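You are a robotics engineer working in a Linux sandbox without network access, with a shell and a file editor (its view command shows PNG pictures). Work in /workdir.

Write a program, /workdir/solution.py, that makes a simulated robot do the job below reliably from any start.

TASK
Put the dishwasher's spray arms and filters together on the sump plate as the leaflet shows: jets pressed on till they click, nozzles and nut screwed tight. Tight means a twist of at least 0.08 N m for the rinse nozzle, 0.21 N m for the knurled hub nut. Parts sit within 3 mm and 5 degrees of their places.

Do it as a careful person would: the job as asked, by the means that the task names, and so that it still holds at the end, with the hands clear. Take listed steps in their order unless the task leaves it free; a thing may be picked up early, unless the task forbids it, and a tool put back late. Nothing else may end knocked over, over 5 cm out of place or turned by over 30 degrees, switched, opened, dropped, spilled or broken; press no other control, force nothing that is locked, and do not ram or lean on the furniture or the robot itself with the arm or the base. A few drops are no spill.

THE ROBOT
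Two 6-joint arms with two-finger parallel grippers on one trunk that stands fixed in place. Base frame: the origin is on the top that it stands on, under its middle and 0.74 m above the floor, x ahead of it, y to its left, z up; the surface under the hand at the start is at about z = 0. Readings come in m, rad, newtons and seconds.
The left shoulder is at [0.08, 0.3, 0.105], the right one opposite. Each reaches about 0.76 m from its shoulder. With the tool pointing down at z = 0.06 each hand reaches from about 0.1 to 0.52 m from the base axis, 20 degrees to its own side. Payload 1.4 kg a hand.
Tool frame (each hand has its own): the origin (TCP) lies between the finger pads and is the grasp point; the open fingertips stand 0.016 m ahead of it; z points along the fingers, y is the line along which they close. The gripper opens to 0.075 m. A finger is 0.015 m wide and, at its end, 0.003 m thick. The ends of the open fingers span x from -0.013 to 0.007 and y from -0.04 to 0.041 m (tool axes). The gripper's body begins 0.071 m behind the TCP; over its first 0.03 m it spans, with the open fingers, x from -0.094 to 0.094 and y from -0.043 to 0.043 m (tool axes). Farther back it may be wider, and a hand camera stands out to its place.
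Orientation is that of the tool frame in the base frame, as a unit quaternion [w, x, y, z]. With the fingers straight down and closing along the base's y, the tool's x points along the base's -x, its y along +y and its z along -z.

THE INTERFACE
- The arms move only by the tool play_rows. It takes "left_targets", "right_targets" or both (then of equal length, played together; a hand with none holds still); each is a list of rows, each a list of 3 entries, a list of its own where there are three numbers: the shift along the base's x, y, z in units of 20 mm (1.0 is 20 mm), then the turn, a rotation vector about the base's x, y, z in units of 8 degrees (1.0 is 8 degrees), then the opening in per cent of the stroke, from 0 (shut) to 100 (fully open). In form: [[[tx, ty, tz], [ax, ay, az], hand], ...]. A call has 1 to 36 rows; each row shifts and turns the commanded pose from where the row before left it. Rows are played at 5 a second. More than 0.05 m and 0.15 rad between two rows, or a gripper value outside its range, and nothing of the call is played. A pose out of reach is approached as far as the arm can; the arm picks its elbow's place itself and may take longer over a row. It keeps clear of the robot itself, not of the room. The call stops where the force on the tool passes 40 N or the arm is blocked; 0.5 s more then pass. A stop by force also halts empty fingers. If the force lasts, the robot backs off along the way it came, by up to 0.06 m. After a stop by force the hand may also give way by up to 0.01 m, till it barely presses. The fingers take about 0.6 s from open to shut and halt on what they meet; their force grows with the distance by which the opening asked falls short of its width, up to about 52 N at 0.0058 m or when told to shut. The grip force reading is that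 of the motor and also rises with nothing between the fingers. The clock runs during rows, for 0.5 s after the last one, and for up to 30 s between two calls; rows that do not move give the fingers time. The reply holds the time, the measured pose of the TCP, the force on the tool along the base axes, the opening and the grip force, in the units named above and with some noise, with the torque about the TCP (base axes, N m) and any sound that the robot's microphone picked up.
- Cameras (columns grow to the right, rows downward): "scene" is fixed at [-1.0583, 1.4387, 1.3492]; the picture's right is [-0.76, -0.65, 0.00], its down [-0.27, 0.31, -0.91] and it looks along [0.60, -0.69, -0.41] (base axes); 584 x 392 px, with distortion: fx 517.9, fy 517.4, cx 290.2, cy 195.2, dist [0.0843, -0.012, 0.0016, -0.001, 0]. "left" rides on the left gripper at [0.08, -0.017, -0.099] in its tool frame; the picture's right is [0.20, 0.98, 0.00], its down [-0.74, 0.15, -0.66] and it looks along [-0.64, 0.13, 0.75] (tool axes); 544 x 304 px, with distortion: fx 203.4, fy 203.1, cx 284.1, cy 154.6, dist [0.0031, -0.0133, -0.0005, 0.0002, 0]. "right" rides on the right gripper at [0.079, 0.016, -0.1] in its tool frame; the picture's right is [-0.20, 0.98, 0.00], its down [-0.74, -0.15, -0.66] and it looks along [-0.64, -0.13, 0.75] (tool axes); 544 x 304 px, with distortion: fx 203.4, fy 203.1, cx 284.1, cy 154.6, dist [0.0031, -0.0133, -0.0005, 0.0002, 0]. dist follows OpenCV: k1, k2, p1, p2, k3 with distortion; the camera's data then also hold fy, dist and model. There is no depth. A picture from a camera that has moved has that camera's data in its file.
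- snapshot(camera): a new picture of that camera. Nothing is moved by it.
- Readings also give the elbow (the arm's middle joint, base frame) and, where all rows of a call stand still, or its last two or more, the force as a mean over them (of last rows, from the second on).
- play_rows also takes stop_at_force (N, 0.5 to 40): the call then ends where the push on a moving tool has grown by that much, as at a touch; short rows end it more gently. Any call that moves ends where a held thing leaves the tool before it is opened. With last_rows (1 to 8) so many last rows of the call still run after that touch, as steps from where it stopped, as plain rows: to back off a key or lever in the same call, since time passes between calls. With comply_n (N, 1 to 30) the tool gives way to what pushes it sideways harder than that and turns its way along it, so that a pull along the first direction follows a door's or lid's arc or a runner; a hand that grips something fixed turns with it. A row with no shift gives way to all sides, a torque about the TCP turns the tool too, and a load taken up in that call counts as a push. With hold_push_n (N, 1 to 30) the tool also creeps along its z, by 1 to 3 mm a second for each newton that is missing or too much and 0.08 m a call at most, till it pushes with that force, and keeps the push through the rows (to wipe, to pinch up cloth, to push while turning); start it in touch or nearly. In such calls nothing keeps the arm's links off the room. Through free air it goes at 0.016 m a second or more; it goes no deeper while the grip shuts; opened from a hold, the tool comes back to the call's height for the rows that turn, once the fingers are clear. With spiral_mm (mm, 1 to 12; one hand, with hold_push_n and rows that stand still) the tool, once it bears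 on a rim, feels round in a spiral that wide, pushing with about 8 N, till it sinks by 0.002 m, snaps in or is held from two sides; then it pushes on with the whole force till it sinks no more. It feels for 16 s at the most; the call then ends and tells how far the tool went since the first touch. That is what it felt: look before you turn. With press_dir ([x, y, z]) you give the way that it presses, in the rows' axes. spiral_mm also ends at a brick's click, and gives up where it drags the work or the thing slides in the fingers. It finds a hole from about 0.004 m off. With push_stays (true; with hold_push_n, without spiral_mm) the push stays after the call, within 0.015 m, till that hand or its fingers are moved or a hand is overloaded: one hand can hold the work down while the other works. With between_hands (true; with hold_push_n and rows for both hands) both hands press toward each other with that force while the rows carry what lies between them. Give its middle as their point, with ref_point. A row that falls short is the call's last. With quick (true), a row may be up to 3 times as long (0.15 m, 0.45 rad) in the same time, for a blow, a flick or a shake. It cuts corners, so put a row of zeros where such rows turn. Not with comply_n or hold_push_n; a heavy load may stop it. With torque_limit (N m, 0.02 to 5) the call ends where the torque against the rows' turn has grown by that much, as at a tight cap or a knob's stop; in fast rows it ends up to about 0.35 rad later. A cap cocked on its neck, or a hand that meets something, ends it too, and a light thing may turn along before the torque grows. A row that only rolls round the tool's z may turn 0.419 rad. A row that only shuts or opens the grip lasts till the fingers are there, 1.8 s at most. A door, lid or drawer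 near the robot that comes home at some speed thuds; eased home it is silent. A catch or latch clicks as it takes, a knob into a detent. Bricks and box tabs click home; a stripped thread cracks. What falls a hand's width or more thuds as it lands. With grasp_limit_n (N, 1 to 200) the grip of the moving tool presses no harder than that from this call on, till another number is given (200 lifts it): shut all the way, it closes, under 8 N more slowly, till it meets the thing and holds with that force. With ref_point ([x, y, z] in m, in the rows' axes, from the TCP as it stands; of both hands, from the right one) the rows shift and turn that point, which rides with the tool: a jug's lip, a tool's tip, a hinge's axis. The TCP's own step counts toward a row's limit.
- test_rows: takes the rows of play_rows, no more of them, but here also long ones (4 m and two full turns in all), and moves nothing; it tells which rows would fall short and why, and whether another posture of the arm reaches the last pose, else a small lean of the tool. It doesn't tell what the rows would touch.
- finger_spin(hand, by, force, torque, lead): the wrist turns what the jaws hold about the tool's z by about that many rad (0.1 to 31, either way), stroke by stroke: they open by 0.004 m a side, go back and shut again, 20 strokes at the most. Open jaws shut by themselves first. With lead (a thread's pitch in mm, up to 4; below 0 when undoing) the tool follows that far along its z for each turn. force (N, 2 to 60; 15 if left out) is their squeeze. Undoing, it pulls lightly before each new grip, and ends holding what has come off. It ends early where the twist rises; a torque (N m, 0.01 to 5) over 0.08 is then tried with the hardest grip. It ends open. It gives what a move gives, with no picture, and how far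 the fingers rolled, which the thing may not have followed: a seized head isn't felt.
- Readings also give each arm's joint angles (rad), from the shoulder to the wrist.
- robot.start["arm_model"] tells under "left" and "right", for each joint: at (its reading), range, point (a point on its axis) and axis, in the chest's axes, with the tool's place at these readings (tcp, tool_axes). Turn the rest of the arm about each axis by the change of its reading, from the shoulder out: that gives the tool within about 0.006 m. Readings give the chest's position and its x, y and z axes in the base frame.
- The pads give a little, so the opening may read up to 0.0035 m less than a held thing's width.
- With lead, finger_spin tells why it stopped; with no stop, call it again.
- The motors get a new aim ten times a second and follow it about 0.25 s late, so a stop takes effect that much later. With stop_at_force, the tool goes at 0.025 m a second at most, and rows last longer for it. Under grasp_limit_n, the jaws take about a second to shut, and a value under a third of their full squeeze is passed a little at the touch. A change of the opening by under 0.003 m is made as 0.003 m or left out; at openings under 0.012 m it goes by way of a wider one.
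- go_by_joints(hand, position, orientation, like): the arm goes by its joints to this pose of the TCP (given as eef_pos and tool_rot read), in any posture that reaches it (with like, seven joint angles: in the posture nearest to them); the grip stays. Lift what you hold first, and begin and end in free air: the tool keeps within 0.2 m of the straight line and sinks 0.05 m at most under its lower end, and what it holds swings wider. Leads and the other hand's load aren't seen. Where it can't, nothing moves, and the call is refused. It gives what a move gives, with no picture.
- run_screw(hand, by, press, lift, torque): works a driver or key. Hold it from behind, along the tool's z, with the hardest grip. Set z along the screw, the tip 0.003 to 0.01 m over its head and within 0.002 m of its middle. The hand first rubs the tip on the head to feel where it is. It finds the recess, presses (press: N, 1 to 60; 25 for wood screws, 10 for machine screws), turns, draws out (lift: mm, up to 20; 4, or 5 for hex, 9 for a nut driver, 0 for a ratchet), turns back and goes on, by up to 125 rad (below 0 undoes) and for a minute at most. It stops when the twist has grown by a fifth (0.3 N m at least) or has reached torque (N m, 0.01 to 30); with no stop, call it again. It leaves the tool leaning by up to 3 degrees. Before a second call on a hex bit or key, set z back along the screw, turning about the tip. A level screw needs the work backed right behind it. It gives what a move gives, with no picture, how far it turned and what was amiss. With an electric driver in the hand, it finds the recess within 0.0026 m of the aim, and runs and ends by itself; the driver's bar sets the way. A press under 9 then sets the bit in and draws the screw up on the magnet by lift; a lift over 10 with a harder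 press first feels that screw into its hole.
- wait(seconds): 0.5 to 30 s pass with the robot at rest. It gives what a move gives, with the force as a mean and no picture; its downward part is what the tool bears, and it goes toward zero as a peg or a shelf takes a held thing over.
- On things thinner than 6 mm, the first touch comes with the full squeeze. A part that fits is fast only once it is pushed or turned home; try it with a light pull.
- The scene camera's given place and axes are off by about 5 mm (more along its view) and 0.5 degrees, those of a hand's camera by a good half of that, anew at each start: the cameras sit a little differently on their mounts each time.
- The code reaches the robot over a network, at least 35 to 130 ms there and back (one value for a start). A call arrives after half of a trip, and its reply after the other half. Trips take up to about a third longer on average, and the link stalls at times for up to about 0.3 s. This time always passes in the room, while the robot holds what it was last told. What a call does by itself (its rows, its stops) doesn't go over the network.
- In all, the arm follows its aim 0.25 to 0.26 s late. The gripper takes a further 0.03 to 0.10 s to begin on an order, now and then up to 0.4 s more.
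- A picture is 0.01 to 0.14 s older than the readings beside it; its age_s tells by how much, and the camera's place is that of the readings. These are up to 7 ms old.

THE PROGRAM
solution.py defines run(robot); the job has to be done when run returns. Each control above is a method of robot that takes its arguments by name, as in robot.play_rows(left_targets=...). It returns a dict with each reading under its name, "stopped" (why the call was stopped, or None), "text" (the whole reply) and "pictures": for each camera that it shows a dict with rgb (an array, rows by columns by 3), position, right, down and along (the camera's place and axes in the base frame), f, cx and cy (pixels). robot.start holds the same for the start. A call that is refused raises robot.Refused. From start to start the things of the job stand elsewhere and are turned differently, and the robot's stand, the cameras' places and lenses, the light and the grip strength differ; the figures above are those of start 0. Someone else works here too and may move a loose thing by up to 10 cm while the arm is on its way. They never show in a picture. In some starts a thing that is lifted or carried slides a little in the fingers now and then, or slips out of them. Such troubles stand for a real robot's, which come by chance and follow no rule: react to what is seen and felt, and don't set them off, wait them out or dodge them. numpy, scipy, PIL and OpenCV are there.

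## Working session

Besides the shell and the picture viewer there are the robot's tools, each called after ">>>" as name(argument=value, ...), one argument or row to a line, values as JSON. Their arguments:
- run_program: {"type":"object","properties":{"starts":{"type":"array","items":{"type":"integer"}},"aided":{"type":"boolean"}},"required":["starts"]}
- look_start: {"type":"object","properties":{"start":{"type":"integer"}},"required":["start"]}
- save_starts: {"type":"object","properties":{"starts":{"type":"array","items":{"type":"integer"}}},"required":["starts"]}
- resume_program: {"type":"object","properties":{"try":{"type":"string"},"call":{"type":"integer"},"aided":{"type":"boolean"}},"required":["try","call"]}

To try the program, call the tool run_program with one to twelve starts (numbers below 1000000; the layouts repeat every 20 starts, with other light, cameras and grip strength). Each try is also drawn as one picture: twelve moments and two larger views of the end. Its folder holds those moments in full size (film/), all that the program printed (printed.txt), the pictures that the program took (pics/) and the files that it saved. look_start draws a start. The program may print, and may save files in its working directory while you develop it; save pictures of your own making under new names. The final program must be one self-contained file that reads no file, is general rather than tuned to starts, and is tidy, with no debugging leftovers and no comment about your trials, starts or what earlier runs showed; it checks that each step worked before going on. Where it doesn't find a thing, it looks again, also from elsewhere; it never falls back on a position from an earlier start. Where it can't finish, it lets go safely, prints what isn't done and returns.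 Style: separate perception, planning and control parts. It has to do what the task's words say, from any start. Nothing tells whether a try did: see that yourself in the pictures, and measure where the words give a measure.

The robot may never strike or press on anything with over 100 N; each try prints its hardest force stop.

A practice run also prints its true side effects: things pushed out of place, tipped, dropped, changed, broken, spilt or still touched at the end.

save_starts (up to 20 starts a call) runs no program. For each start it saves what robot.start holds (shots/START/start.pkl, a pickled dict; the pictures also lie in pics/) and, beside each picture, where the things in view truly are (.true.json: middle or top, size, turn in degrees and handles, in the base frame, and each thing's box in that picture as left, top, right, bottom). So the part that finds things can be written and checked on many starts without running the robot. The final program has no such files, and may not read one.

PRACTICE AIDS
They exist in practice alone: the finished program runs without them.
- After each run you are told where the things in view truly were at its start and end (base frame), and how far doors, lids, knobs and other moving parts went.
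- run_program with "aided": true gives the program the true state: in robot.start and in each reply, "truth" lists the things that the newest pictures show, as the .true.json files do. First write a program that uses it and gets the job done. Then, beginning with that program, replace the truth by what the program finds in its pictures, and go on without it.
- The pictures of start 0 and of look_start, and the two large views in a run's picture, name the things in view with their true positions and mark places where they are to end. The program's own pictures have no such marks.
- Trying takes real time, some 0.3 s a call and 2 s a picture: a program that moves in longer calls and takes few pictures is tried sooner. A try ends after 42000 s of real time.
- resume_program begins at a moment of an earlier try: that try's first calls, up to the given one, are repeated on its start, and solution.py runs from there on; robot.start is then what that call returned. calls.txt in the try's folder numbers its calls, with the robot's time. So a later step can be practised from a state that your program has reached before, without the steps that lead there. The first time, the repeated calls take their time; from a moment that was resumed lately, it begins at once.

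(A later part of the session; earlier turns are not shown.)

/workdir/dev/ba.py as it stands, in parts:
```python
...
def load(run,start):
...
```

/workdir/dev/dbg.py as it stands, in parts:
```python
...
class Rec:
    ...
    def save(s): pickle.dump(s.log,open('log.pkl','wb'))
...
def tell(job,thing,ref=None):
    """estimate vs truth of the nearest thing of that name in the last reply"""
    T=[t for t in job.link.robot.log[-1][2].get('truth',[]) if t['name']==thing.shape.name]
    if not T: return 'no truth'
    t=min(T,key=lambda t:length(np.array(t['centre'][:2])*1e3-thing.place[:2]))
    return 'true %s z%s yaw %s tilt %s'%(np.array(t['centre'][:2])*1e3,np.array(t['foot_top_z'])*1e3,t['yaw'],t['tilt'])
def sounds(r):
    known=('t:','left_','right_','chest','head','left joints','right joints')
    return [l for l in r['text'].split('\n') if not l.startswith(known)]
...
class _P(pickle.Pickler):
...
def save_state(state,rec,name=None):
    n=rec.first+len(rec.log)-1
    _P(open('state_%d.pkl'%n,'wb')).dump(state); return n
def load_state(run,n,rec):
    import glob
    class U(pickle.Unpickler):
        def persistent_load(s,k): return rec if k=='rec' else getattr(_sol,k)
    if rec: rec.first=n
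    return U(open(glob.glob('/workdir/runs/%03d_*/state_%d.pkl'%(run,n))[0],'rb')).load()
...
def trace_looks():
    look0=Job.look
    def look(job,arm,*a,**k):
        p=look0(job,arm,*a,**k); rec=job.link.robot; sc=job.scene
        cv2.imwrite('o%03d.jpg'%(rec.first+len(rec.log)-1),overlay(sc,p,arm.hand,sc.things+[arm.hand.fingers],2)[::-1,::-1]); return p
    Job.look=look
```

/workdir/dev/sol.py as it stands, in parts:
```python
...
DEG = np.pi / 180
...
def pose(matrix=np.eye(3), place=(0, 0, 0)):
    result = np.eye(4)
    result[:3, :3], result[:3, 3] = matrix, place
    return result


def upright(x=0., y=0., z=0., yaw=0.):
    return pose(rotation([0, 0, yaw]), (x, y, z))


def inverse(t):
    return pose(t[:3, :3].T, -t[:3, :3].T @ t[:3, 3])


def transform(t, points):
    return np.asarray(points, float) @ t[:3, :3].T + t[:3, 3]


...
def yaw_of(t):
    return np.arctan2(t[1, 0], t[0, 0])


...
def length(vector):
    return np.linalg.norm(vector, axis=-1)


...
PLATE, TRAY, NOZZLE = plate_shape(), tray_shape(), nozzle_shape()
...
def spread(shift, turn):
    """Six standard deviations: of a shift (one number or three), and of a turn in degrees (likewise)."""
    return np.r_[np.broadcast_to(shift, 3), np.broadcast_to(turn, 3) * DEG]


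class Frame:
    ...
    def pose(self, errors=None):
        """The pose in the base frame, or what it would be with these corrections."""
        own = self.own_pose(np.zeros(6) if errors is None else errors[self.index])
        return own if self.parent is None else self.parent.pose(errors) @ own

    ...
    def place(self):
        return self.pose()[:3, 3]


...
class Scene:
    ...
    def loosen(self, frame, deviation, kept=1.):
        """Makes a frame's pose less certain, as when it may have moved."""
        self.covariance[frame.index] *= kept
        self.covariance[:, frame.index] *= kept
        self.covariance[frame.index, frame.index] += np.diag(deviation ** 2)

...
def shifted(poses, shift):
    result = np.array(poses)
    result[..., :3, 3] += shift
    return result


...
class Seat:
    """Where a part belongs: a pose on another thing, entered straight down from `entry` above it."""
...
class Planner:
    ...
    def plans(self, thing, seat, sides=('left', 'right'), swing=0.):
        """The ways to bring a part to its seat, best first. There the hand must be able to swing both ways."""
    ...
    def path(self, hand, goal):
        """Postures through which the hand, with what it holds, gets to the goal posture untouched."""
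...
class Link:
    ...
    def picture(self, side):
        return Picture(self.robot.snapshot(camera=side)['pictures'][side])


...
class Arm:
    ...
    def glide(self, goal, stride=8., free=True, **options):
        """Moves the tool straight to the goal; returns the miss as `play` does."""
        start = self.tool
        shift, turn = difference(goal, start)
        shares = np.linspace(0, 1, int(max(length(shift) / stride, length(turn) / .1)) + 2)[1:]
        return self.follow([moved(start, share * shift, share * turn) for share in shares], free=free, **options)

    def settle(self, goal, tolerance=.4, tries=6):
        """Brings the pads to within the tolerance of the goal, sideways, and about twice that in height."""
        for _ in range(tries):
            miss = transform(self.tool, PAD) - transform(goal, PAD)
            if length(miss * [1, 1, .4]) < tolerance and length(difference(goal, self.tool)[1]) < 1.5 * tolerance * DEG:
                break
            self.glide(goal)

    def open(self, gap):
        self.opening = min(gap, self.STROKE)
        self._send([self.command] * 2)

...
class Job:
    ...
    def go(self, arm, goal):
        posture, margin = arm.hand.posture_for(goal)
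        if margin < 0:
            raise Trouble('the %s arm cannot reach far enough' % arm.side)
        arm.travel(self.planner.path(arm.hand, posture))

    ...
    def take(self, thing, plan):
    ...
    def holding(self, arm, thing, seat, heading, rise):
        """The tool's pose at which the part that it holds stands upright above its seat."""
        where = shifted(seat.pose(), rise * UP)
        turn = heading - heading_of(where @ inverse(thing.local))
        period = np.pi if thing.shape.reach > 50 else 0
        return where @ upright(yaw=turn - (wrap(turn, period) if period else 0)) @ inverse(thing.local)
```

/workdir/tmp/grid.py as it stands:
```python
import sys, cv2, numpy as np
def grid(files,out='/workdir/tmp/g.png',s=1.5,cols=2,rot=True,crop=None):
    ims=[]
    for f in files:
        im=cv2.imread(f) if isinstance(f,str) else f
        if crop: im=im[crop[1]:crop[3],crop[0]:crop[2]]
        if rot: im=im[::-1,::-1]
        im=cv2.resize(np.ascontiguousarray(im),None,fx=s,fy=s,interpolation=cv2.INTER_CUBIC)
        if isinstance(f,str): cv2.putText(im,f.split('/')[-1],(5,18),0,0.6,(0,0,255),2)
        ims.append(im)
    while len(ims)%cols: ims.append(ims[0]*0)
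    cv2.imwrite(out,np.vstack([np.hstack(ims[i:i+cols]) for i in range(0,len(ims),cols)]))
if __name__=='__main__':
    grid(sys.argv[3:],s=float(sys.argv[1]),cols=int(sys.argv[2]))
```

```bash
cd /workdir; cut -c1-175 runs/017_start1/printed.txt | sed -e 's/no truth//' -e "s/stopped in row/sr/" | head -105
```

```text
rinse 24.890134145091515 true [320. -20.] z[106. 128.] yaw 26.0 tilt 0
STEP rinse nozzle state 469
rinse nozzle right 25 gap 16.0 fit 0.42 held [ 4.17 -0.33 17.75]
  est [370.77   5.92 130.87] true [267. -45.] z[120. 137.] yaw -59.0 tilt 0 on [319.53 -18.37 106.15] true [320. -20.] z[106. 128.] yaw 26.0 tilt 0 0.44 0.45
   rise 0 at [0.85 0.61 3.46] F [2.9 3.5 2.6] [124. 142.] yaw -59.0 tilt 4 []
   s0 at [-0.28  1.1   1.76] head -59.3 F [-2.2 -2.6 -0.2] M 0.0 gap 16.0 [125. 144.] yaw -62.0 tilt 6 z[ 96. 140.] yaw 24.0 tilt 6 []
   STOP s1 at [ 0.12 -0.86 -2.1 ] head 35.5 F [0.6 0.6 0. ] M 0.01 gap 0.0 [120. 137.] yaw -77.0 tilt 0  z[106. 128.] yaw 8.0 tilt 0 ['sr 4 (right hand):']
total 144.40675414636843
   t at [-1.37 -2.65 -5.47] head 32.4 F [2.3 2.1 0.4] M 0.02 gap 0.0 [120. 137.] yaw -77.0 tilt 0  z[106. 128.] yaw 8.0 tilt 0 []
   t at [-0.7  -2.39 -4.73] head 29.6 F [2.5 2.4 1.4] M -0.01 gap 0.0 [120. 137.] yaw -77.0 tilt 0  z[106. 128.] yaw 8.0 tilt 0 []
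   t at [-0.94 -3.16 -5.28] head 26.5 F [1.7 1.  0.3] M 0.04 gap 0.0 [120. 137.] yaw -77.0 tilt 0  z[106. 128.] yaw 8.0 tilt 0 []
   t at [ 0.51 -1.47 -3.37] head 23.3 F [3.8 3.7 2.2] M -0.02 gap 0.0 [120. 137.] yaw -77.0 tilt 0  z[106. 128.] yaw 8.0 tilt 0 []
   t at [-1.02 -1.92 -4.4 ] head 20.5 F [2.1 2.  1. ] M 0.02 gap 0.0 [120. 137.] yaw -77.0 tilt 0  z[106. 128.] yaw 8.0 tilt 0 []
   t at [-2.52 -2.92 -5.78] head 17.6 F [ 0.   0.1 -0.9] M 0.04 gap 0.0 [120. 137.] yaw -77.0 tilt 0  z[106. 128.] yaw 8.0 tilt 0 []
   t at [-1.93 -2.12 -4.69] head 14.3 F [-0.2  0.  -0.6] M 0.02 gap 0.0 [120. 137.] yaw -77.0 tilt 0  z[106. 128.] yaw 8.0 tilt 0 []
   t at [-1.67 -2.24 -4.37] head 11.7 F [ 1.5 -0.1  0. ] M 0.01 gap 0.0 [120. 137.] yaw -77.0 tilt 0  z[106. 128.] yaw 8.0 tilt 0 []
   t at [-1.39 -1.03 -3.58] head 8.7 F [-0.1 -1.1 -1.1] M -0.01 gap 0.0 [120. 137.] yaw -77.0 tilt 0  z[106. 128.] yaw 8.0 tilt 0 []
   t at [-1.55 -2.46 -4.79] head 5.5 F [3.  2.1 1. ] M 0.05 gap 0.0 [120. 137.] yaw -77.0 tilt 0  z[106. 128.] yaw 8.0 tilt 0 []
   t at [-1.69 -1.99 -3.83] head 2.7 F [ 2.   0.7 -0.1] M 0.03 gap 0.0 [120. 137.] yaw -77.0 tilt 0  z[106. 128.] yaw 8.0 tilt 0 []
   t at [-1.44 -2.31 -3.3 ] head -0.6 F [-0.5 -0.2 -1.9] M 0.01 gap 0.0 [120. 137.] yaw -77.0 tilt 0  z[106. 128.] yaw 8.0 tilt 0 []
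   t at [-1.79 -2.07 -2.63] head -3.2 F [-0.7 -2.5 -0.4] M 0.05 gap 0.0 [120. 137.] yaw -77.0 tilt 0  z[106. 128.] yaw 8.0 tilt 0 []
   t at [-1.63 -1.05 -2.93] head -6.1 F [-1.9 -2.1 -1.8] M 0.06 gap 0.0 [120. 137.] yaw -77.0 tilt 0  z[106. 128.] yaw 8.0 tilt 0 []
   t at [-1.63 -1.35 -1.9 ] head -9.5 F [-1.3 -1.1 -0.5] M 0.03 gap 0.0 [120. 137.] yaw -77.0 tilt 0  z[106. 128.] yaw 8.0 tilt 0 []
   t at [-1.65 -1.29 -3.32] head -12.3 F [-1.3 -2.4 -1.4] M 0.02 gap 0.0 [120. 137.] yaw -77.0 tilt 0  z[106. 128.] yaw 8.0 tilt 0 []
   t at [-0.95 -0.35 -2.46] head -15.2 F [0.5 0.1 0.3] M 0.05 gap 0.0 [120. 137.] yaw -77.0 tilt 0  z[106. 128.] yaw 8.0 tilt 0 []
   t at [-1.37 -1.28 -1.16] head -18.5 F [-2.5 -1.7 -0.8] M 0.01 gap 0.0 [120. 137.] yaw -77.0 tilt 0  z[106. 128.] yaw 8.0 tilt 0 []
   t at [-0.6  -1.45 -2.04] head -21.5 F [-0.2 -0.3  0.6] M -0.02 gap 0.0 [120. 137.] yaw -77.0 tilt 0  z[106. 128.] yaw 8.0 tilt 0 []
   t at [-1.   -1.68 -1.51] head -24.2 F [-0.9 -2.  -0.4] M 0.01 gap 0.0 [120. 137.] yaw -77.0 tilt 0  z[106. 128.] yaw 8.0 tilt 0 []
   t at [-2.02 -1.58 -3.33] head -27.6 F [-1.8 -3.4 -1.5] M 0.03 gap 0.0 [120. 137.] yaw -77.0 tilt 0  z[106. 128.] yaw 8.0 tilt 0 []
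   t at [-1.67 -1.74 -3.78] head -30.3 F [-0.8 -1.3 -2.2] M 0.05 gap 0.0 [120. 137.] yaw -77.0 tilt 0  z[106. 128.] yaw 8.0 tilt 0 []
   t at [-1.64 -1.48 -2.73] head -33.4 F [ 0.4 -1.  -0.4] M 0.0 gap 0.0 [120. 137.] yaw -77.0 tilt 0  z[106. 128.] yaw 8.0 tilt 0 []
   t at [-1.99 -2.13 -3.47] head -36.3 F [-1.2 -2.2 -1.7] M 0.03 gap 0.0 [120. 137.] yaw -77.0 tilt 0  z[106. 128.] yaw 8.0 tilt 0 []
   t at [-1.39 -2.04 -3.81] head -39.2 F [-0.7 -2.4 -1.7] M 0.06 gap 0.0 [120. 137.] yaw -77.0 tilt 0  z[106. 128.] yaw 8.0 tilt 0 []
   t at [-1.41 -2.05 -3.82] head -42.2 F [-3.  -2.8 -0.7] M 0.04 gap 0.0 [120. 137.] yaw -77.0 tilt 0  z[106. 128.] yaw 8.0 tilt 0 []
   t at [-1.08 -1.69 -3.97] head -45.6 F [-1.5 -2.4 -1.3] M 0.01 gap 0.0 [120. 137.] yaw -77.0 tilt 0  z[106. 128.] yaw 8.0 tilt 0 []
   t at [-1.09 -1.21 -3.14] head -48.3 F [-0.9 -1.6 -1.2] M 0.01 gap 0.0 [120. 137.] yaw -77.0 tilt 0  z[106. 128.] yaw 8.0 tilt 0 []
   t at [-0.84 -1.9  -3.64] head -51.3 F [-1.6 -2.8 -1.1] M 0.05 gap 0.0 [120. 137.] yaw -77.0 tilt 0  z[106. 128.] yaw 8.0 tilt 0 []
   t at [-0.97 -1.33 -2.83] head -54.2 F [-0.3 -1.9 -1. ] M 0.02 gap 0.0 [120. 137.] yaw -77.0 tilt 0  z[106. 128.] yaw 8.0 tilt 0 []
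   t at [-1.97 -1.86 -2.89] head -57.3 F [-1.2 -4.  -1.3] M 0.02 gap 0.0 [120. 137.] yaw -77.0 tilt 0  z[106. 128.] yaw 8.0 tilt 0 []
   t at [-1.15 -1.22 -3.  ] head -60.5 F [-1.4 -2.3 -2.2] M 0.04 gap 0.0 [120. 137.] yaw -77.0 tilt 0  z[106. 128.] yaw 8.0 tilt 0 []
   t at [-0.84 -1.33 -3.05] head -63.3 F [-0.3 -1.  -0.3] M 0.01 gap 0.0 [120. 137.] yaw -77.0 tilt 0  z[106. 128.] yaw 8.0 tilt 0 []
   s4 at [-0.9  -1.54 -2.73] head -59.8 F [-2.4 -4.2 -2. ] M 0.01 gap 0.0 [120. 137.] yaw -96.0 tilt 0 [106. 128.] yaw -10.0 tilt 0 []
   s8 at [-0.57 -0.91 -3.25] head -59.8 F [-1.6 -3.2 -1.5] M 0.06 gap 0.0 [120. 137.] yaw -96.0 tilt 0 [106. 128.] yaw -10.0 tilt 0 []
   s12 at [-0.75 -1.07 -2.59] head -59.9 F [-2.1 -3.3 -1.7] M 0.05 gap 0.0 [120. 137.] yaw -96.0 tilt 0 [106. 128.] yaw -10.0 tilt 0 []
   s16 at [-0.84 -0.55 -2.31] head -59.9 F [-2.5 -2.7 -1.1] M -0.01 gap 0.0 [120. 137.] yaw -96.0 tilt 0 [106. 128.] yaw -10.0 tilt 0 []
   s20 at [-1.46 -1.22 -4.42] head -59.6 F [-3.3 -4.4 -2.3] M 0.04 gap 0.0 [120. 137.] yaw -96.0 tilt 0 [106. 128.] yaw -10.0 tilt 0 []
   s24 at [-0.22 -0.82 -2.83] head -60.2 F [-2.  -3.4 -2.3] M 0.03 gap 0.0 [120. 137.] yaw -96.0 tilt 0 [106. 128.] yaw -10.0 tilt 0 []
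   s28 at [-0.65 -0.96 -2.66] head -59.6 F [-2.  -2.7 -1.4] M 0.02 gap 0.0 [120. 137.] yaw -96.0 tilt 0 [106. 128.] yaw -10.0 tilt 0 []
  placed [57.  0. 14.  0.  0.  0.] 0.05 true [262. -10.] z[120. 137.] yaw -96.0 tilt 0 rinse 20.691340852739096 true [319. -20.] z[106. 128.] yaw -10.0 tilt 0
STEP rinse nozzle state 644
rinse nozzle right 40 gap 17.7 fit 0.21 held [ 7.96  0.24 15.42]
  est [417.48  19.31 129.75] true [262. -10.] z[120. 137.] yaw -96.0 tilt 0 on [319.72 -18.69 105.95] true [319. -20.] z[106. 128.] yaw -10.0 tilt 0 0.29 0.15
   rise 0 at [-0.38 -0.26 -2.9 ] F [ 1.   1.1 -0.4] [120. 137.] yaw -96.0 tilt 0 []
   s0 at [-2.19  0.66 -1.04] head -60.0 F [-2.7 -4.5 -2. ] M 0.03 gap 16.0 [120. 137.] yaw -96.0 tilt 0 [106. 128.] yaw -10.0 tilt 0 []
   s4 at [-1.73 -0.55 -3.2 ] head -59.5 F [-1.8 -4.5 -1.2] M -0.02 gap 0.0 [120. 137.] yaw -96.0 tilt 0 [106. 128.] yaw -10.0 tilt 0 []
   s8 at [-0.86 -0.69 -3.14] head -60.0 F [-3.2 -4.  -2.1] M 0.03 gap 0.0 [120. 137.] yaw -96.0 tilt 0 [106. 128.] yaw -10.0 tilt 0 []
   s12 at [-2.7   0.45 -3.31] head -59.7 F [-1.8 -3.6 -1.1] M 0.01 gap 0.0 [120. 137.] yaw -96.0 tilt 0 [106. 128.] yaw -10.0 tilt 0 []
   s16 at [-0.99  0.18 -3.85] head -59.7 F [-0.5 -3.6 -0.4] M 0.04 gap 0.0 [120. 137.] yaw -96.0 tilt 0 [106. 128.] yaw -10.0 tilt 0 []
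   s20 at [-1.94 -0.54 -2.95] head -60.0 F [-2.4 -3.1 -1.5] M 0.01 gap 0.0 [120. 137.] yaw -96.0 tilt 0 [106. 128.] yaw -10.0 tilt 0 []
   s24 at [-1.11 -0.37 -3.8 ] head -59.5 F [-1.9 -3.6 -0.8] M 0.03 gap 0.0 [120. 137.] yaw -96.0 tilt 0 [106. 128.] yaw -10.0 tilt 0 []
   s28 at [-1.75 -1.21 -3.05] head -60.0 F [-2.3 -3.2 -1.8] M 0.07 gap 0.0 [120. 137.] yaw -96.0 tilt 0 [106. 128.] yaw -10.0 tilt 0 []
  placed [106.4   0.   14.    0.    0.    0. ] 0.04 true [371.  45.] z[ 4. 29.] yaw -4.0 tilt 90 rinse 12.325530874035332 true [319. -20.] z[106. 128.] yaw -10.0 tilt 0
STEP rinse nozzle state 787
rinse nozzle right 10 gap 18.2 fit 0.28 held [ 3.06 -0.31 16.86]
  est [215.96 -42.9  130.49] true [262. -10.] z[120. 137.] yaw -96.0 tilt 0 on [319.54 -18.77 105.98] true [319. -20.] z[106. 128.] yaw -10.0 tilt 0 0.27 0.21
   rise 0 at [-0.51 -0.09  0.27] F [1.4 0.  1.2] [120. 137.] yaw -96.0 tilt 0 []
   s0 at [ 0.15 -2.24 -2.14] head -60.1 F [1.3 2.2 0.4] M 0.05 gap 18.2 [120. 137.] yaw -96.0 tilt 0 [106. 128.] yaw -10.0 tilt 0 []
   s4 at [ 0.81 -0.68 -1.65] head -59.8 F [0.4 0.8 0.4] M 0.02 gap 0.0 [120. 137.] yaw -96.0 tilt 0 [106. 128.] yaw -10.0 tilt 0 []
   s8 at [ 1.41  0.94 -2.52] head -60.0 F [0.6 2.5 1. ] M 0.04 gap 0.0 [120. 137.] yaw -96.0 tilt 0 [106. 128.] yaw -10.0 tilt 0 []
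   s12 at [ 0.94 -0.38 -2.33] head -60.0 F [-0.7 -0.6  0.1] M 0.02 gap 0.0 [120. 137.] yaw -96.0 tilt 0 [106. 128.] yaw -10.0 tilt 0 []
   s16 at [-1.01 -1.15 -2.61] head -60.4 F [1.1 1.9 1.1] M 0.06 gap 0.0 [120. 137.] yaw -96.0 tilt 0 [106. 128.] yaw -10.0 tilt 0 []
   s20 at [ 0.26 -1.58 -2.29] head -60.1 F [ 0.2  0.1 -0.1] M 0.03 gap 0.0 [120. 137.] yaw -96.0 tilt 0 [106. 128.] yaw -10.0 tilt 0 []
   s24 at [ 0.94 -0.23 -2.76] head -60.1 F [ 0.2  2.  -0.4] M -0.01 gap 0.0 [120. 137.] yaw -96.0 tilt 0 [106. 128.] yaw -10.0 tilt 0 []
   s28 at [-0.54 -0.79 -1.3 ] head -60.2 F [ 0.6  0.9 -0.3] M 0.0 gap 0.0 [120. 137.] yaw -96.0 tilt 0 [106. 128.] yaw -10.0 tilt 0 []
  placed [-106.4    0.    14.     0.     0.     0. ] 0.0 true [262. -10.] z[120. 137.] yaw -96.0 tilt 0 rinse 13.843257159002956 true [319. -20.] z[106. 128.] yaw -10.0 tilt 0
STEP top collar state 930
top collar right 15 gap 26.5 fit 0.59 held [ 3.53 -0.06 17.12]
  est [319.45 -19.19 140.94] true [319. -21.] z[142. 150.] yaw 0.0 tilt 0 on [319.65 -18.53   0.71] true [320. -20.] z[  0. 139.] yaw -90.0 tilt 0 0.48 0.38
   rise 8 at [-0.29 -0.02  8.38] F [2.2 1.5 0.7]  z[130. 139.] yaw 0.0 tilt 0 []
   rise -3 at [ 0.18 -0.31 -0.73] F [1.9 1.7 2.6]  z[121. 130.] yaw 0.0 tilt 0 []
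  placed [ -0.03  -0.41 120.39  -0.05   0.14  12.68] 0.32 true [320. -21.] z[121. 129.] yaw 0.0 tilt 0 rinse 15.26180383757812 true [319. -20.] z[106. 128.] yaw -10.0 tilt 0
STEP knurled hub nut state 955
knurled hub nut right 20 gap 30.0 fit 0.48 held [ 4.01 -0.54 18.51]
  est [319.08 -17.12 142.24] true [319. -19.] z[143. 160.] yaw 30.0 tilt 1 on [319.62 -18.46   0.71] true [320. -20.] z[  0. 139.] yaw -90.0 tilt 0 0.38 0.41
HOVER 974
   rise 10 at [0.07 1.   9.07] F [0.8 2.3 0.6] z[140. 156.] yaw 30.0 tilt 1 []
   rise 8 at [0.88 0.37 7.03] F [0.8 1.9 0.7] z[138. 154.] yaw 31.0 tilt 1 []
   rise 6 at [0.69 0.73 6.12] F [ 1.1 -0.1  2.5] z[137. 153.] yaw 31.0 tilt 0 []
   rise 4 at [0.87 0.81 5.89] F [1.7 2.8 1.9] z[137. 153.] yaw 31.0 tilt 0 []
   rise 2 at [0.73 1.11 5.73] F [2.2 0.7 3.8] z[137. 153.] yaw 31.0 tilt 0 []
   rise 0 at [1.23 0.53 5.88] F [2.9 3.6 4.5] z[137. 153.] yaw 31.0 tilt 0 []
   rise -2 at [0.15 1.53 5.22] F [3.1 0.6 5.8] z[137. 153.] yaw 31.0 tilt 0 []
   s0 at [0.29 0.48 4.55] head -59.0 F [-1.4 -1.3  4.3] M 0.03 gap 29.7 [136. 152.] yaw -87.0 tilt 0 [  0. 139.] yaw -90.0 tilt 0 []
   s1 at [ 2.1   0.24 -1.63] head -60.0 F [ 0.4 -1.6  2.1] M 0.07 gap 30.7 [136. 152.] yaw 153.0 tilt 0 [  0. 139.] yaw -90.0 tilt 0 []
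   s2 at [ 0.22  0.7  -1.02] head -59.6 F [-0.4 -1.8  1.3] M 0.05 gap 30.5 z[136. 152.] yaw 33.0 tilt 0 [  0. 139.] yaw -90.0 tilt 0 []
   s3 at [ 1.1   0.27 -1.26] head -60.1 F [-1.8 -4.   0.5] M 0.04 gap 29.5 [135. 151.] yaw -87.0 tilt 0 [  0. 139.] yaw -90.0 tilt 0 []
   s4 at [ 1.39  0.57 -1.19] head -59.9 F [-1.5 -2.8  1.2] M 0.04 gap 30.7 [135. 151.] yaw 152.0 tilt 0 [  0. 139.] yaw -90.0 tilt 0 []
   s5 at [ 0.58  0.57 -1.11] head -59.8 F [-0.2 -2.   2.5] M 0.08 gap 30.5 z[134. 150.] yaw 30.0 tilt 0 [  0. 139.] yaw -90.0 tilt 0 []
   s6 at [ 0.72  0.55 -0.66] head -59.7 F [-1.5 -2.9  1.9] M 0.03 gap 29.7 [134. 150.] yaw -88.0 tilt 0 [  0. 139.] yaw -90.0 tilt 0 []
   s7 at [ 0.84  0.53 -1.46] head -59.9 F [-0.1 -2.4  1. ] M 0.01 gap 30.7 [134. 150.] yaw 151.0 tilt 0 [  0. 139.] yaw -90.0 tilt 0 []
   s8 at [ 0.95  0.52 -0.7 ] head -59.8 F [-1.8 -0.9  1.9] M 0.06 gap 30.5 z[133. 149.] yaw 30.0 tilt 0 [  0. 139.] yaw -90.0 tilt 0 []
   s9 at [ 0.88  0.43 -0.97] head -59.5 F [ 0.6 -1.9  2.3] M 0.06 gap 29.7 [133. 149.] yaw -88.0 tilt 0 [  0. 139.] yaw -90.0 tilt 0 []
   s10 at [ 0.83  0.37 -0.75] head -60.6 F [-2.2 -4.  -0.2] M 0.04 gap 30.7 [132. 148.] yaw 151.0 tilt 0 [  0. 139.] yaw -90.0 tilt 0 []
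   s11 at [ 0.95  0.55 -0.7 ] head -60.0 F [-1.  -2.7  1.4] M 0.07 gap 30.2 z[132. 148.] yaw 29.0 tilt 0 [  0. 139.] yaw -90.0 tilt 0 []
   s12 at [ 0.41  0.6  -1.15] head -60.4 F [-1.8 -1.6 -0.3] M -0.02 gap 29.7 [131. 147.] yaw -89.0 tilt 0 [  0. 139.] yaw -90.0 tilt 0 []
```

View /workdir/runs/017_start1/film.png

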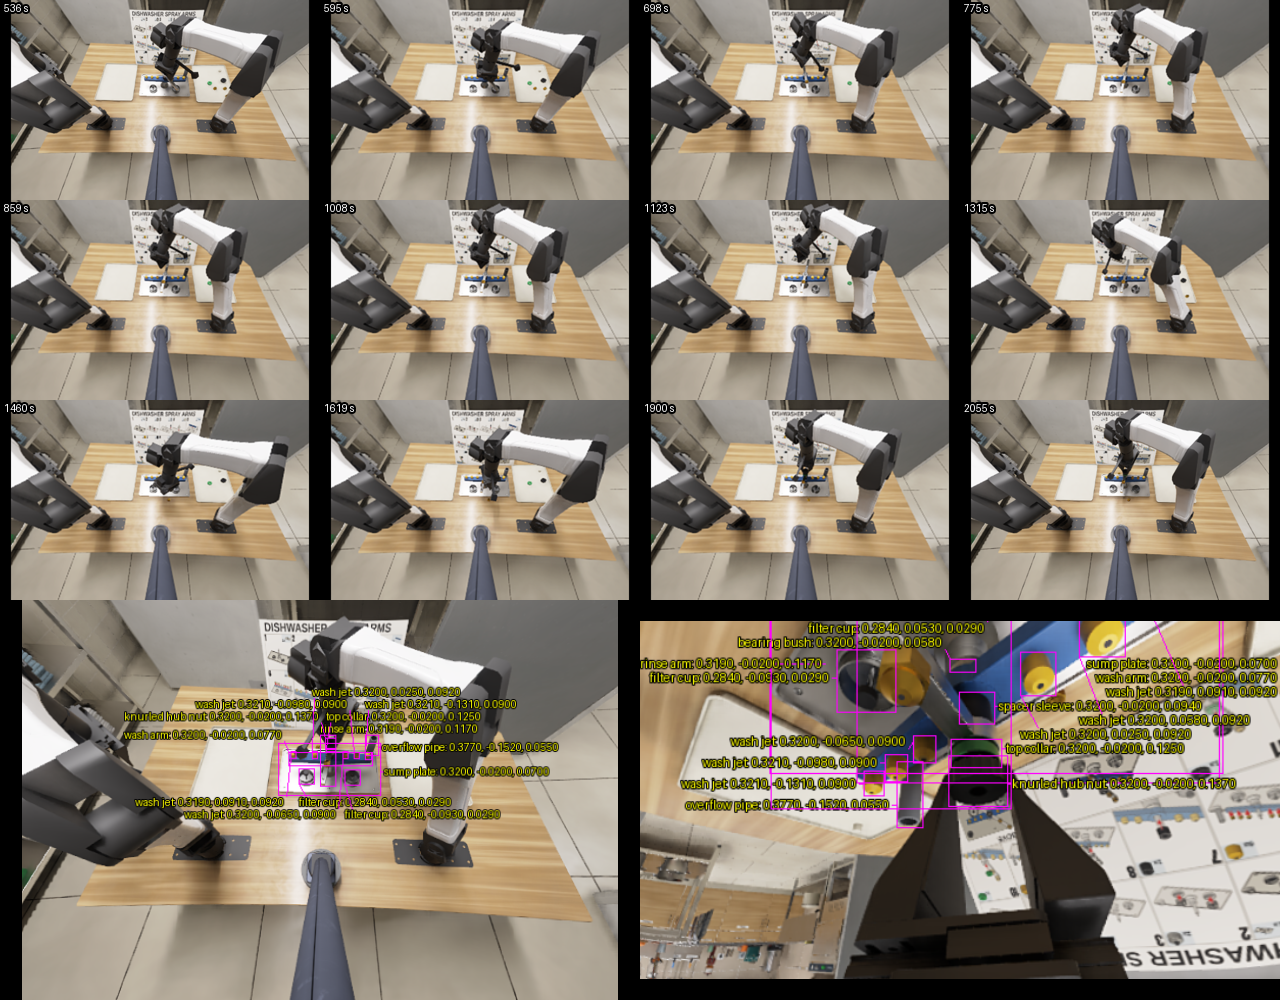

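```bash
cd /workdir; ls runs/017_start1/*.jpg | tr '\n' ' '; ls runs/017_start1/pics/*.png | tr '\n' ' '; python3 - <<'EOF'
import sys; sys.path.insert(0,'tmp')
from grid import grid
import glob,cv2,numpy as np
fs=sorted(glob.glob('runs/017_start1/o*.jpg'),key=lambda f:int(f.split('/o')[-1][:-4]))
ps=sorted(glob.glob('runs/017_start1/pics/*.png'),key=lambda f:int(f.split('/')[-1].split('_')[0]))
ims=[]
for i in (4,5):
    a=cv2.imread(fs[i]); b=cv2.resize(cv2.imread(ps[i])[::-1,::-1],None,fx=2,fy=2,interpolation=cv2.INTER_CUBIC)
    for im in (b,a): ims.append(im[180:480,340:740])
grid(ims,s=1.8,cols=2,rot=False)
EOF
```

```text
runs/017_start1/o469.jpg runs/017_start1/o472.jpg runs/017_start1/o474.jpg runs/017_start1/o479.jpg runs/017_start1/o482.jpg runs/017_start1/o484.jpg runs/017_start1/o644.jpg runs/017_start1/o647.jpg runs/017_start1/o649.jpg runs/017_start1/o652.jpg runs/017_start1/o655.jpg runs/017_start1/o657.jpg runs/017_start1/o787.jpg runs/017_start1/o790.jpg runs/017_start1/o792.jpg runs/017_start1/o795.jpg runs/017_start1/o798.jpg runs/017_start1/o800.jpg runs/017_start1/o930.jpg runs/017_start1/o933.jpg runs/017_start1/o935.jpg runs/017_start1/o938.jpg runs/017_start1/o941.jpg runs/017_start1/o943.jpg runs/017_start1/o955.jpg runs/017_start1/o958.jpg runs/017_start1/o960.jpg runs/017_start1/o963.jpg runs/017_start1/o966.jpg runs/017_start1/o968.jpg runs/017_start1/pics/1005_right.png runs/017_start1/pics/1008_right.png runs/017_start1/pics/1010_right.png runs/017_start1/pics/1013_right.png runs/017_start1/pics/1016_right.png runs/017_start1/pics/1018_right.png runs/017_start1/pics/1030_right.png runs/017_start1/pics/1033_right.png runs/017_start1/pics/1035_right.png runs/017_start1/pics/1038_right.png runs/017_start1/pics/1042_right.png runs/017_start1/pics/1044_right.png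 runs/017_start1/pics/525_right.png runs/017_start1/pics/528_right.png runs/017_start1/pics/530_right.png runs/017_start1/pics/536_right.png runs/017_start1/pics/539_right.png runs/017_start1/pics/541_right.png runs/017_start1/pics/709_right.png runs/017_start1/pics/712_right.png runs/017_start1/pics/714_right.png runs/017_start1/pics/717_right.png runs/017_start1/pics/720_right.png runs/017_start1/pics/722_right.png runs/017_start1/pics/858_right.png runs/017_start1/pics/861_right.png runs/017_start1/pics/863_right.png runs/017_start1/pics/866_right.png runs/017_start1/pics/869_right.png runs/017_start1/pics/871_right.png 
```

View /workdir/tmp/g.png

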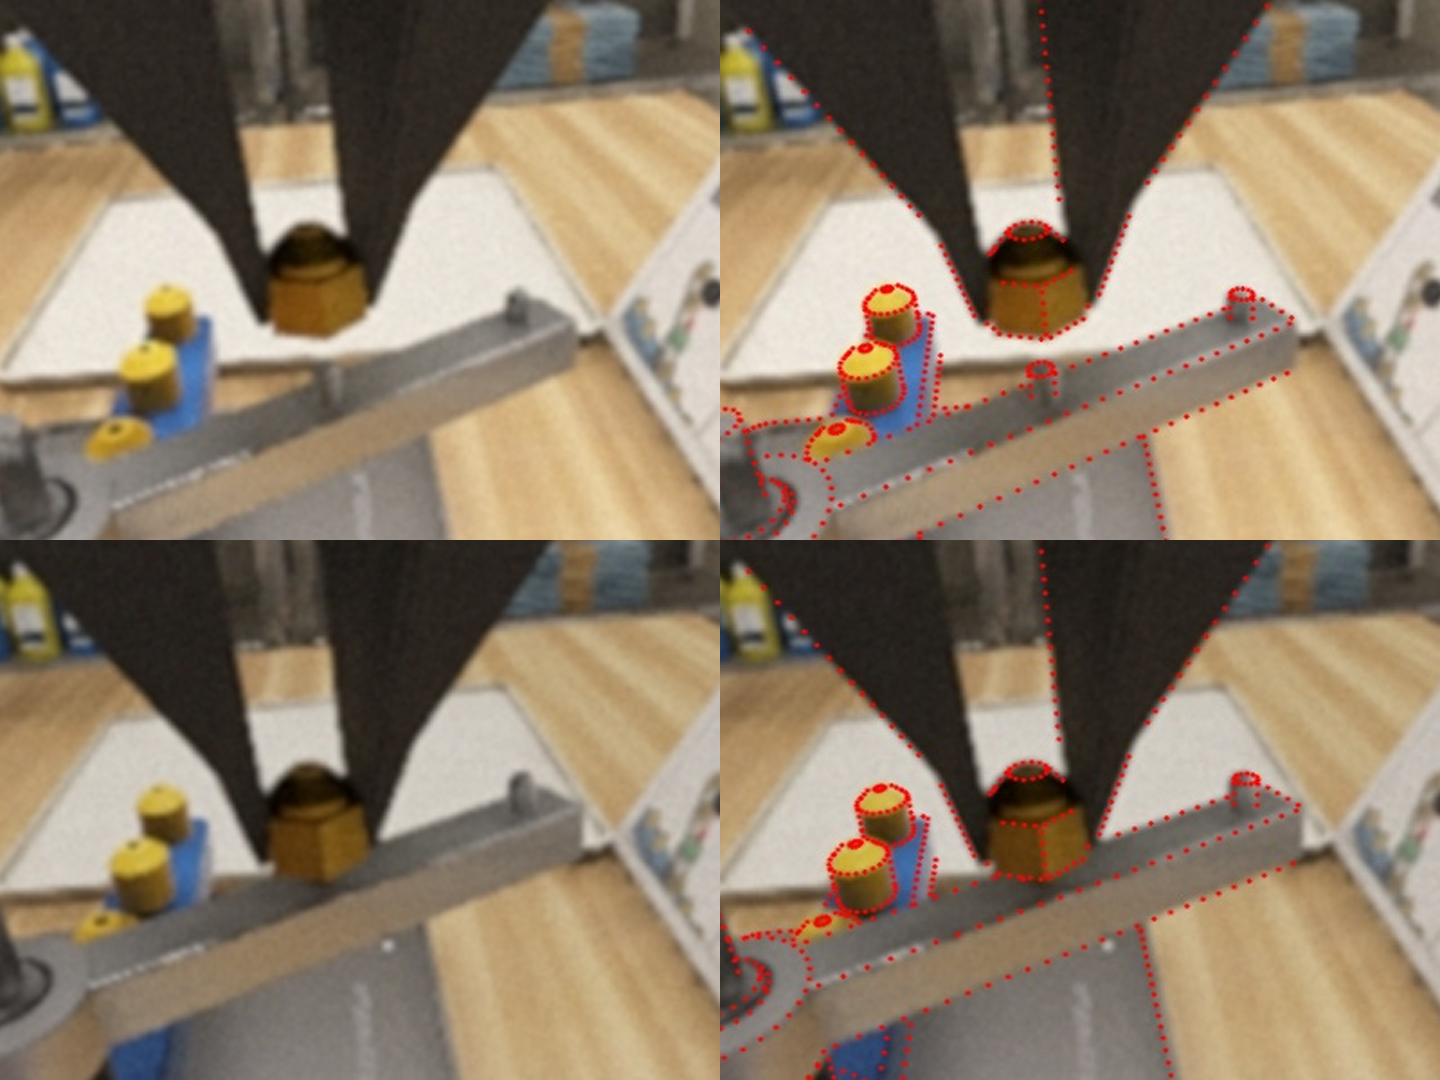

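```bash
cd /workdir
cat > solution.py <<'EOF'
import sys; sys.path.insert(0,'/workdir/dev')
from dbg import *
trace_looks()
RESUME=(17,469)
def run(robot):
    rec=Rec(robot)
    try:
        job,plate,seats,k=load_state(*RESUME,rec); sc=job.scene; A=job.arms['right']
        rinse=seats[13].on; one=lambda s:[t for t in sc.things if t.shape is s and t.parent is None]
        seat=Seat(NOZZLE,rinse,upright(57,0,14),8)
        c=sorted(one(seat.shape),key=lambda t:length(t.place-seat.pose()[:3,3]))[0]
        plan=job.planner.plans(c,seat,swing=60*DEG)[0]
        job.take(c,plan); print(c.shape.name,plan.side,round(plan.lean/DEG),round(plan.fitting/DEG),'gap',A.hand.gap,'fit',round(c.fit,2),'held',transform(inverse(A.tool),c.place))
        G=lambda rise,h=60: job.holding(A,c,seat,plan.fitting+h*DEG,rise)
        job.go(A,G(20,-30)); job.look(A); A.glide(G(20)); job.look(A); A.glide(G(10))
        print('HOVER',save_state((job,plate,seats,k,c,plan),rec))
        offs=[(0,0),(1,0),(-1,0),(0,1),(0,-1),(1,1),(-1,1),(-1,-1),(1,-1),(2,0),(-2,0),(0,2),(0,-2),(0,0),(.5,.5),(-.5,.5),(-.5,-.5),(.5,-.5)]
        for o in offs:
            job.look(A); S=seat.pose(); d=S[:3,:2]@o; rel=lambda: transform(inverse(S),c.place)
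            A.settle(shifted(G(9.5),d),.35,4); a=rel()
            A.glide(shifted(G(6),d),1.2,free=False); b=rel()
            A.glide(shifted(G(3),d),1.5,free=False); e=rel(); t=tell(job,rinse)
            job.link.picture('right')
            A.glide(shifted(G(10),d),2,free=False)
            print(o,a,b,e,t,'| est',rinse.place[:2],round(yaw_of(rinse.pose())/DEG,1),'after',tell(job,rinse)[-17:])
            sc.loosen(rinse,spread((.4,.4,.05),(.1,.1,1)))
    finally: rec.save()
EOF
```

```text
(no output)
```

>>> resume_program(
  try="017_start1",
  call=469,
  aided=true,
)

```text
start 1: the program ran to its end; ended at 845 s after 174 calls; force stops 0; side effects: rinse nozzle2 is still touched; picture: runs/018_start1/film.png
truly, at the start (base frame, m): sump plate middle [0.32, -0.02, 0.07], turned -90.0 degrees; filter cup middle [0.45, 0.345, 0.025], turned -90.0 degrees; filter cup middle [0.445, -0.335, 0.025], turned -90.0 degrees; overflow pipe middle [0.445, -0.402, 0.051], turned -90.0 degrees; bearing bush middle [0.388, 0.368, 0.01], turned -90.0 degrees; wash arm middle [0.35, 0.228, 0.017], turned 0.0 degrees; spacer sleeve middle [0.377, 0.276, 0.016], turned 1.0 degrees; rinse arm middle [0.35, -0.265, 0.015], turned 0.0 degrees; top collar middle [0.342, -0.317, 0.008], turned -54.0 degrees; knurled hub nut middle [0.36, -0.404, 0.012], turned -90.0 degrees; wash jet middle [0.242, 0.37, 0.013], turned -90.0 degrees; wash jet middle [0.242, 0.315, 0.013], turned -90.0 degrees; wash jet middle [0.288, 0.37, 0.013], turned -90.0 degrees; wash jet middle [0.288, 0.315, 0.013], turned -90.0 degrees; wash jet middle [0.334, 0.37, 0.013], turned -90.0 degrees; wash jet middle [0.334, 0.315, 0.013], turned -90.0 degrees
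truly, at the end (base frame, m): sump plate middle [0.32, -0.02, 0.07], turned -90.0 degrees; filter cup middle [0.284, 0.053, 0.029], turned -90.0 degrees; filter cup middle [0.284, -0.093, 0.029], turned -90.0 degrees; overflow pipe middle [0.377, -0.152, 0.055], turned -45.0 degrees; wash arm middle [0.32, -0.02, 0.077], turned -89.0 degrees; spacer sleeve middle [0.32, -0.02, 0.094], turned -43.0 degrees; rinse arm middle [0.32, -0.02, 0.117], turned 27.0 degrees; top collar middle [0.342, -0.317, 0.008], turned -54.0 degrees; wash jet middle [0.322, -0.131, 0.09], turned 166.0 degrees; wash jet middle [0.319, 0.091, 0.092], turned -120.0 degrees; wash jet middle [0.321, -0.098, 0.09], turned -150.0 degrees; wash jet middle [0.319, 0.058, 0.092], turned -131.0 degrees; wash jet middle [0.321, -0.065, 0.09], turned -150.0 degrees; wash jet middle [0.319, 0.025, 0.092], turned -108.0 degrees; rinse nozzle middle [0.269, -0.046, 0.128], turned -59.0 degrees; rinse nozzle middle [0.343, -0.015, 0.145], turned 10.0 degrees
6. 129.] yaw 25.0 tilt 1 | est [319.02 -17.93] 25.5 after ] yaw 25.0 tilt 1
(0, 1) [0.6  0.22 8.84] [0.75 0.18 5.51] [0.71 0.2  2.88] true [319. -20.] z[106. 128.] yaw 26.0 tilt 0 | est [318.98 -17.94] 25.5 after ] yaw 26.0 tilt 1
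(0, -1) [ 1.31 -0.87  9.35] [ 1.09 -0.65  5.12] [ 1.37 -0.87  2.78] true [319. -20.] z[105. 129.] yaw 27.0 tilt 0 | est [318.95 -17.95] 25.5 after ] yaw 27.0 tilt 1
(1, 1) [2.68 0.53 8.83] [2.22 1.18 6.34] [2.55 1.32 3.12] true [319. -20.] z[105. 129.] yaw 27.0 tilt 0 | est [317.56 -18.78] 25.3 after ] yaw 28.0 tilt 1
(-1, 1) [ 2.07  0.84 14.2 ] [2.36 1.18 8.93] [2.29 1.19 5.94] true [319. -20.] z[106. 132.] yaw 28.0 tilt 1 | est [317.6  -19.03] 26.2 after ] yaw 28.0 tilt 1
(-1, -1) [ 2.46  0.39 12.48] [ 2.73 -0.01  9.56] [ 2.91 -0.28  7.64] true [319. -20.] z[107. 134.] yaw 28.0 tilt 1 | est [317.57 -19.05] 26.2 after ] yaw 28.0 tilt 1
(1, -1) [ 2.06 -1.39 14.71] [ 2.23 -1.09  7.47] [ 2.14 -0.96  3.93] true [319. -20.] z[104. 130.] yaw 28.0 tilt 1 | est [317.97 -19.05] 28.7 after ] yaw 28.0 tilt 1
(2, 0) [ 1.92  0.1  10.1 ] [1.91 0.02 9.03] [ 2.27 -0.18  3.1 ] true [319. -20.] z[106. 128.] yaw 29.0 tilt 0 | est [318.27 -18.79] 28.2 after ] yaw 29.0 tilt 0
(-2, 0) [ 1.15  0.22 11.47] [1.72 0.59 9.29] [1.35 0.95 4.38] true [319. -20.] z[103. 131.] yaw 30.0 tilt 1 | est [317.9  -19.09] 28.0 after ] yaw 29.0 tilt 1
(0, 2) [ 2.95  1.89 12.96] [3.44 2.52 8.68] [2.02 2.5  3.17] true [319. -20.] z[104. 130.] yaw 31.0 tilt 1 | est [316.29 -18.92] 26.9 after ] yaw 31.0 tilt 1
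(0, -2) [ 3.85 -1.38 11.08] [ 3.47 -0.51  6.96] [ 3.74 -2.03  7.03] true [319. -20.] z[108. 135.] yaw 27.0 tilt 1 | est [315.65 -19.39] 25.9 after ] yaw 27.0 tilt 1
(0, 0) [ 2.75 -0.12 11.74] [3.59 0.14 8.24] [3.52 0.38 5.  ] true [319. -20.] z[105. 131.] yaw 27.0 tilt 1 | est [316.05 -19.08] 25.5 after ] yaw 27.0 tilt 1
(0.5, 0.5) [ 3.08  0.41 10.35] [ 3.43  0.67 10.65] [2.91 0.71 4.59] true [319. -20.] z[104. 131.] yaw 28.0 tilt 1 | est [316.35 -18.82] 25.0 after ] yaw 28.0 tilt 2
(-0.5, 0.5) [ 2.5   0.27 13.67] [2.17 0.66 9.09] [2.51 0.98 4.86] true [319. -20.] z[104. 132.] yaw 29.0 tilt 2 | est [316.67 -18.86] 26.2 after ] yaw 29.0 tilt 2
(-0.5, -0.5) [ 3.69  0.36 11.44] [ 3.59  0.59 12.48] [3.64 0.72 5.49] true [319. -20.] z[105. 133.] yaw 29.0 tilt 2 | est [314.72 -18.85] 25.3 after ] yaw 28.0 tilt 1
(0.5, -0.5) [ 4.72  0.24 13.01] [5.04 0.02 7.63] [4.58 0.28 7.88] true [319. -20.] z[106. 136.] yaw 27.0 tilt 2 | est [313.57 -18.66] 24.0 after ] yaw 27.0 tilt 0
```

```bash
cd /workdir; head -8 runs/018_start1/printed.txt | cut -c1-200; python3 - <<'EOF'
import sys; sys.path.insert(0,'dev')
from dbg import *
log=pickle.load(open('runs/018_start1/log.pkl','rb'))
for i,(n,k,r) in enumerate(log[:60]):
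    T=[t for t in r.get('truth',[]) if t['name'] in('rinse arm','rinse nozzle')]
    print(469+i,n[:5],np.array(r['right_eef_pos'])*1e3,r['right_wrist_force'],r['right_finger_gap'],[(np.array(t['centre'])*1e3,t['yaw'],t['tilt']) for t in T if t['centre'][0]>.3 and t['centre'][2]>.05],sounds(r) if n!='snapshot' else '')
EOF
```

```text
rinse nozzle right 25 40 gap 16.0 fit 0.45 held [ 5.36 -0.24 17.12]
HOVER 483
(0, 0) [ 0.21 -0.08  9.96] [ 0.75 -0.06  2.42] [0.53 0.02 2.48] true [320. -21.] z[106. 128.] yaw 25.0 tilt 0 | est [319.52 -18.26] 25.2 after ] yaw 25.0 tilt 0
(1, 0) [ 1.17 -1.3   5.26] [ 1.3  -1.29  3.13] [ 1.31 -1.03  1.8 ] true [320. -20.] z[106. 128.] yaw 24.0 tilt 0 | est [319.1  -17.95] 25.8 after ] yaw 25.0 tilt 0
(-1, 0) [ 0.89 -1.44  6.9 ] [ 0.93 -1.03  7.16] [ 0.85 -0.92  3.53] true [319. -20.] z[106. 129.] yaw 25.0 tilt 1 | est [319.02 -17.93] 25.5 after ] yaw 25.0 tilt 1
(0, 1) [0.6  0.22 8.84] [0.75 0.18 5.51] [0.71 0.2  2.88] true [319. -20.] z[106. 128.] yaw 26.0 tilt 0 | est [318.98 -17.94] 25.5 after ] yaw 26.0 tilt 1
(0, -1) [ 1.31 -0.87  9.35] [ 1.09 -0.65  5.12] [ 1.37 -0.87  2.78] true [319. -20.] z[105. 129.] yaw 27.0 tilt 0 | est [318.95 -17.95] 25.5 after ] yaw 27.0 tilt 1
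(1, 1) [2.68 0.53 8.83] [2.22 1.18 6.34] [2.55 1.32 3.12] true [319. -20.] z[105. 129.] yaw 27.0 tilt 0 | est [317.56 -18.78] 25.3 after ] yaw 28.0 tilt 1
469 start [270.6 -43.2 167.6] [-2.3, -1.0, -2.5] 0.025 [(array([320., -20., 117.]), 26.0, 0)] ['taken']
470 play_ [271.4 -42.9 168.3] [-1.1, -1.7, -0.6] 0.031 [(array([320., -20., 117.]), 26.0, 0)] []
471 play_ [ 296.7 -346.4   52.2] [2.8, 1.2, 0.4] 0.031 [(array([320., -20., 117.]), 26.0, 0)] []Traceback (most recent call last):
  File "<stdin>", line 6, in <module>
KeyError: 'right_eef_pos'
```

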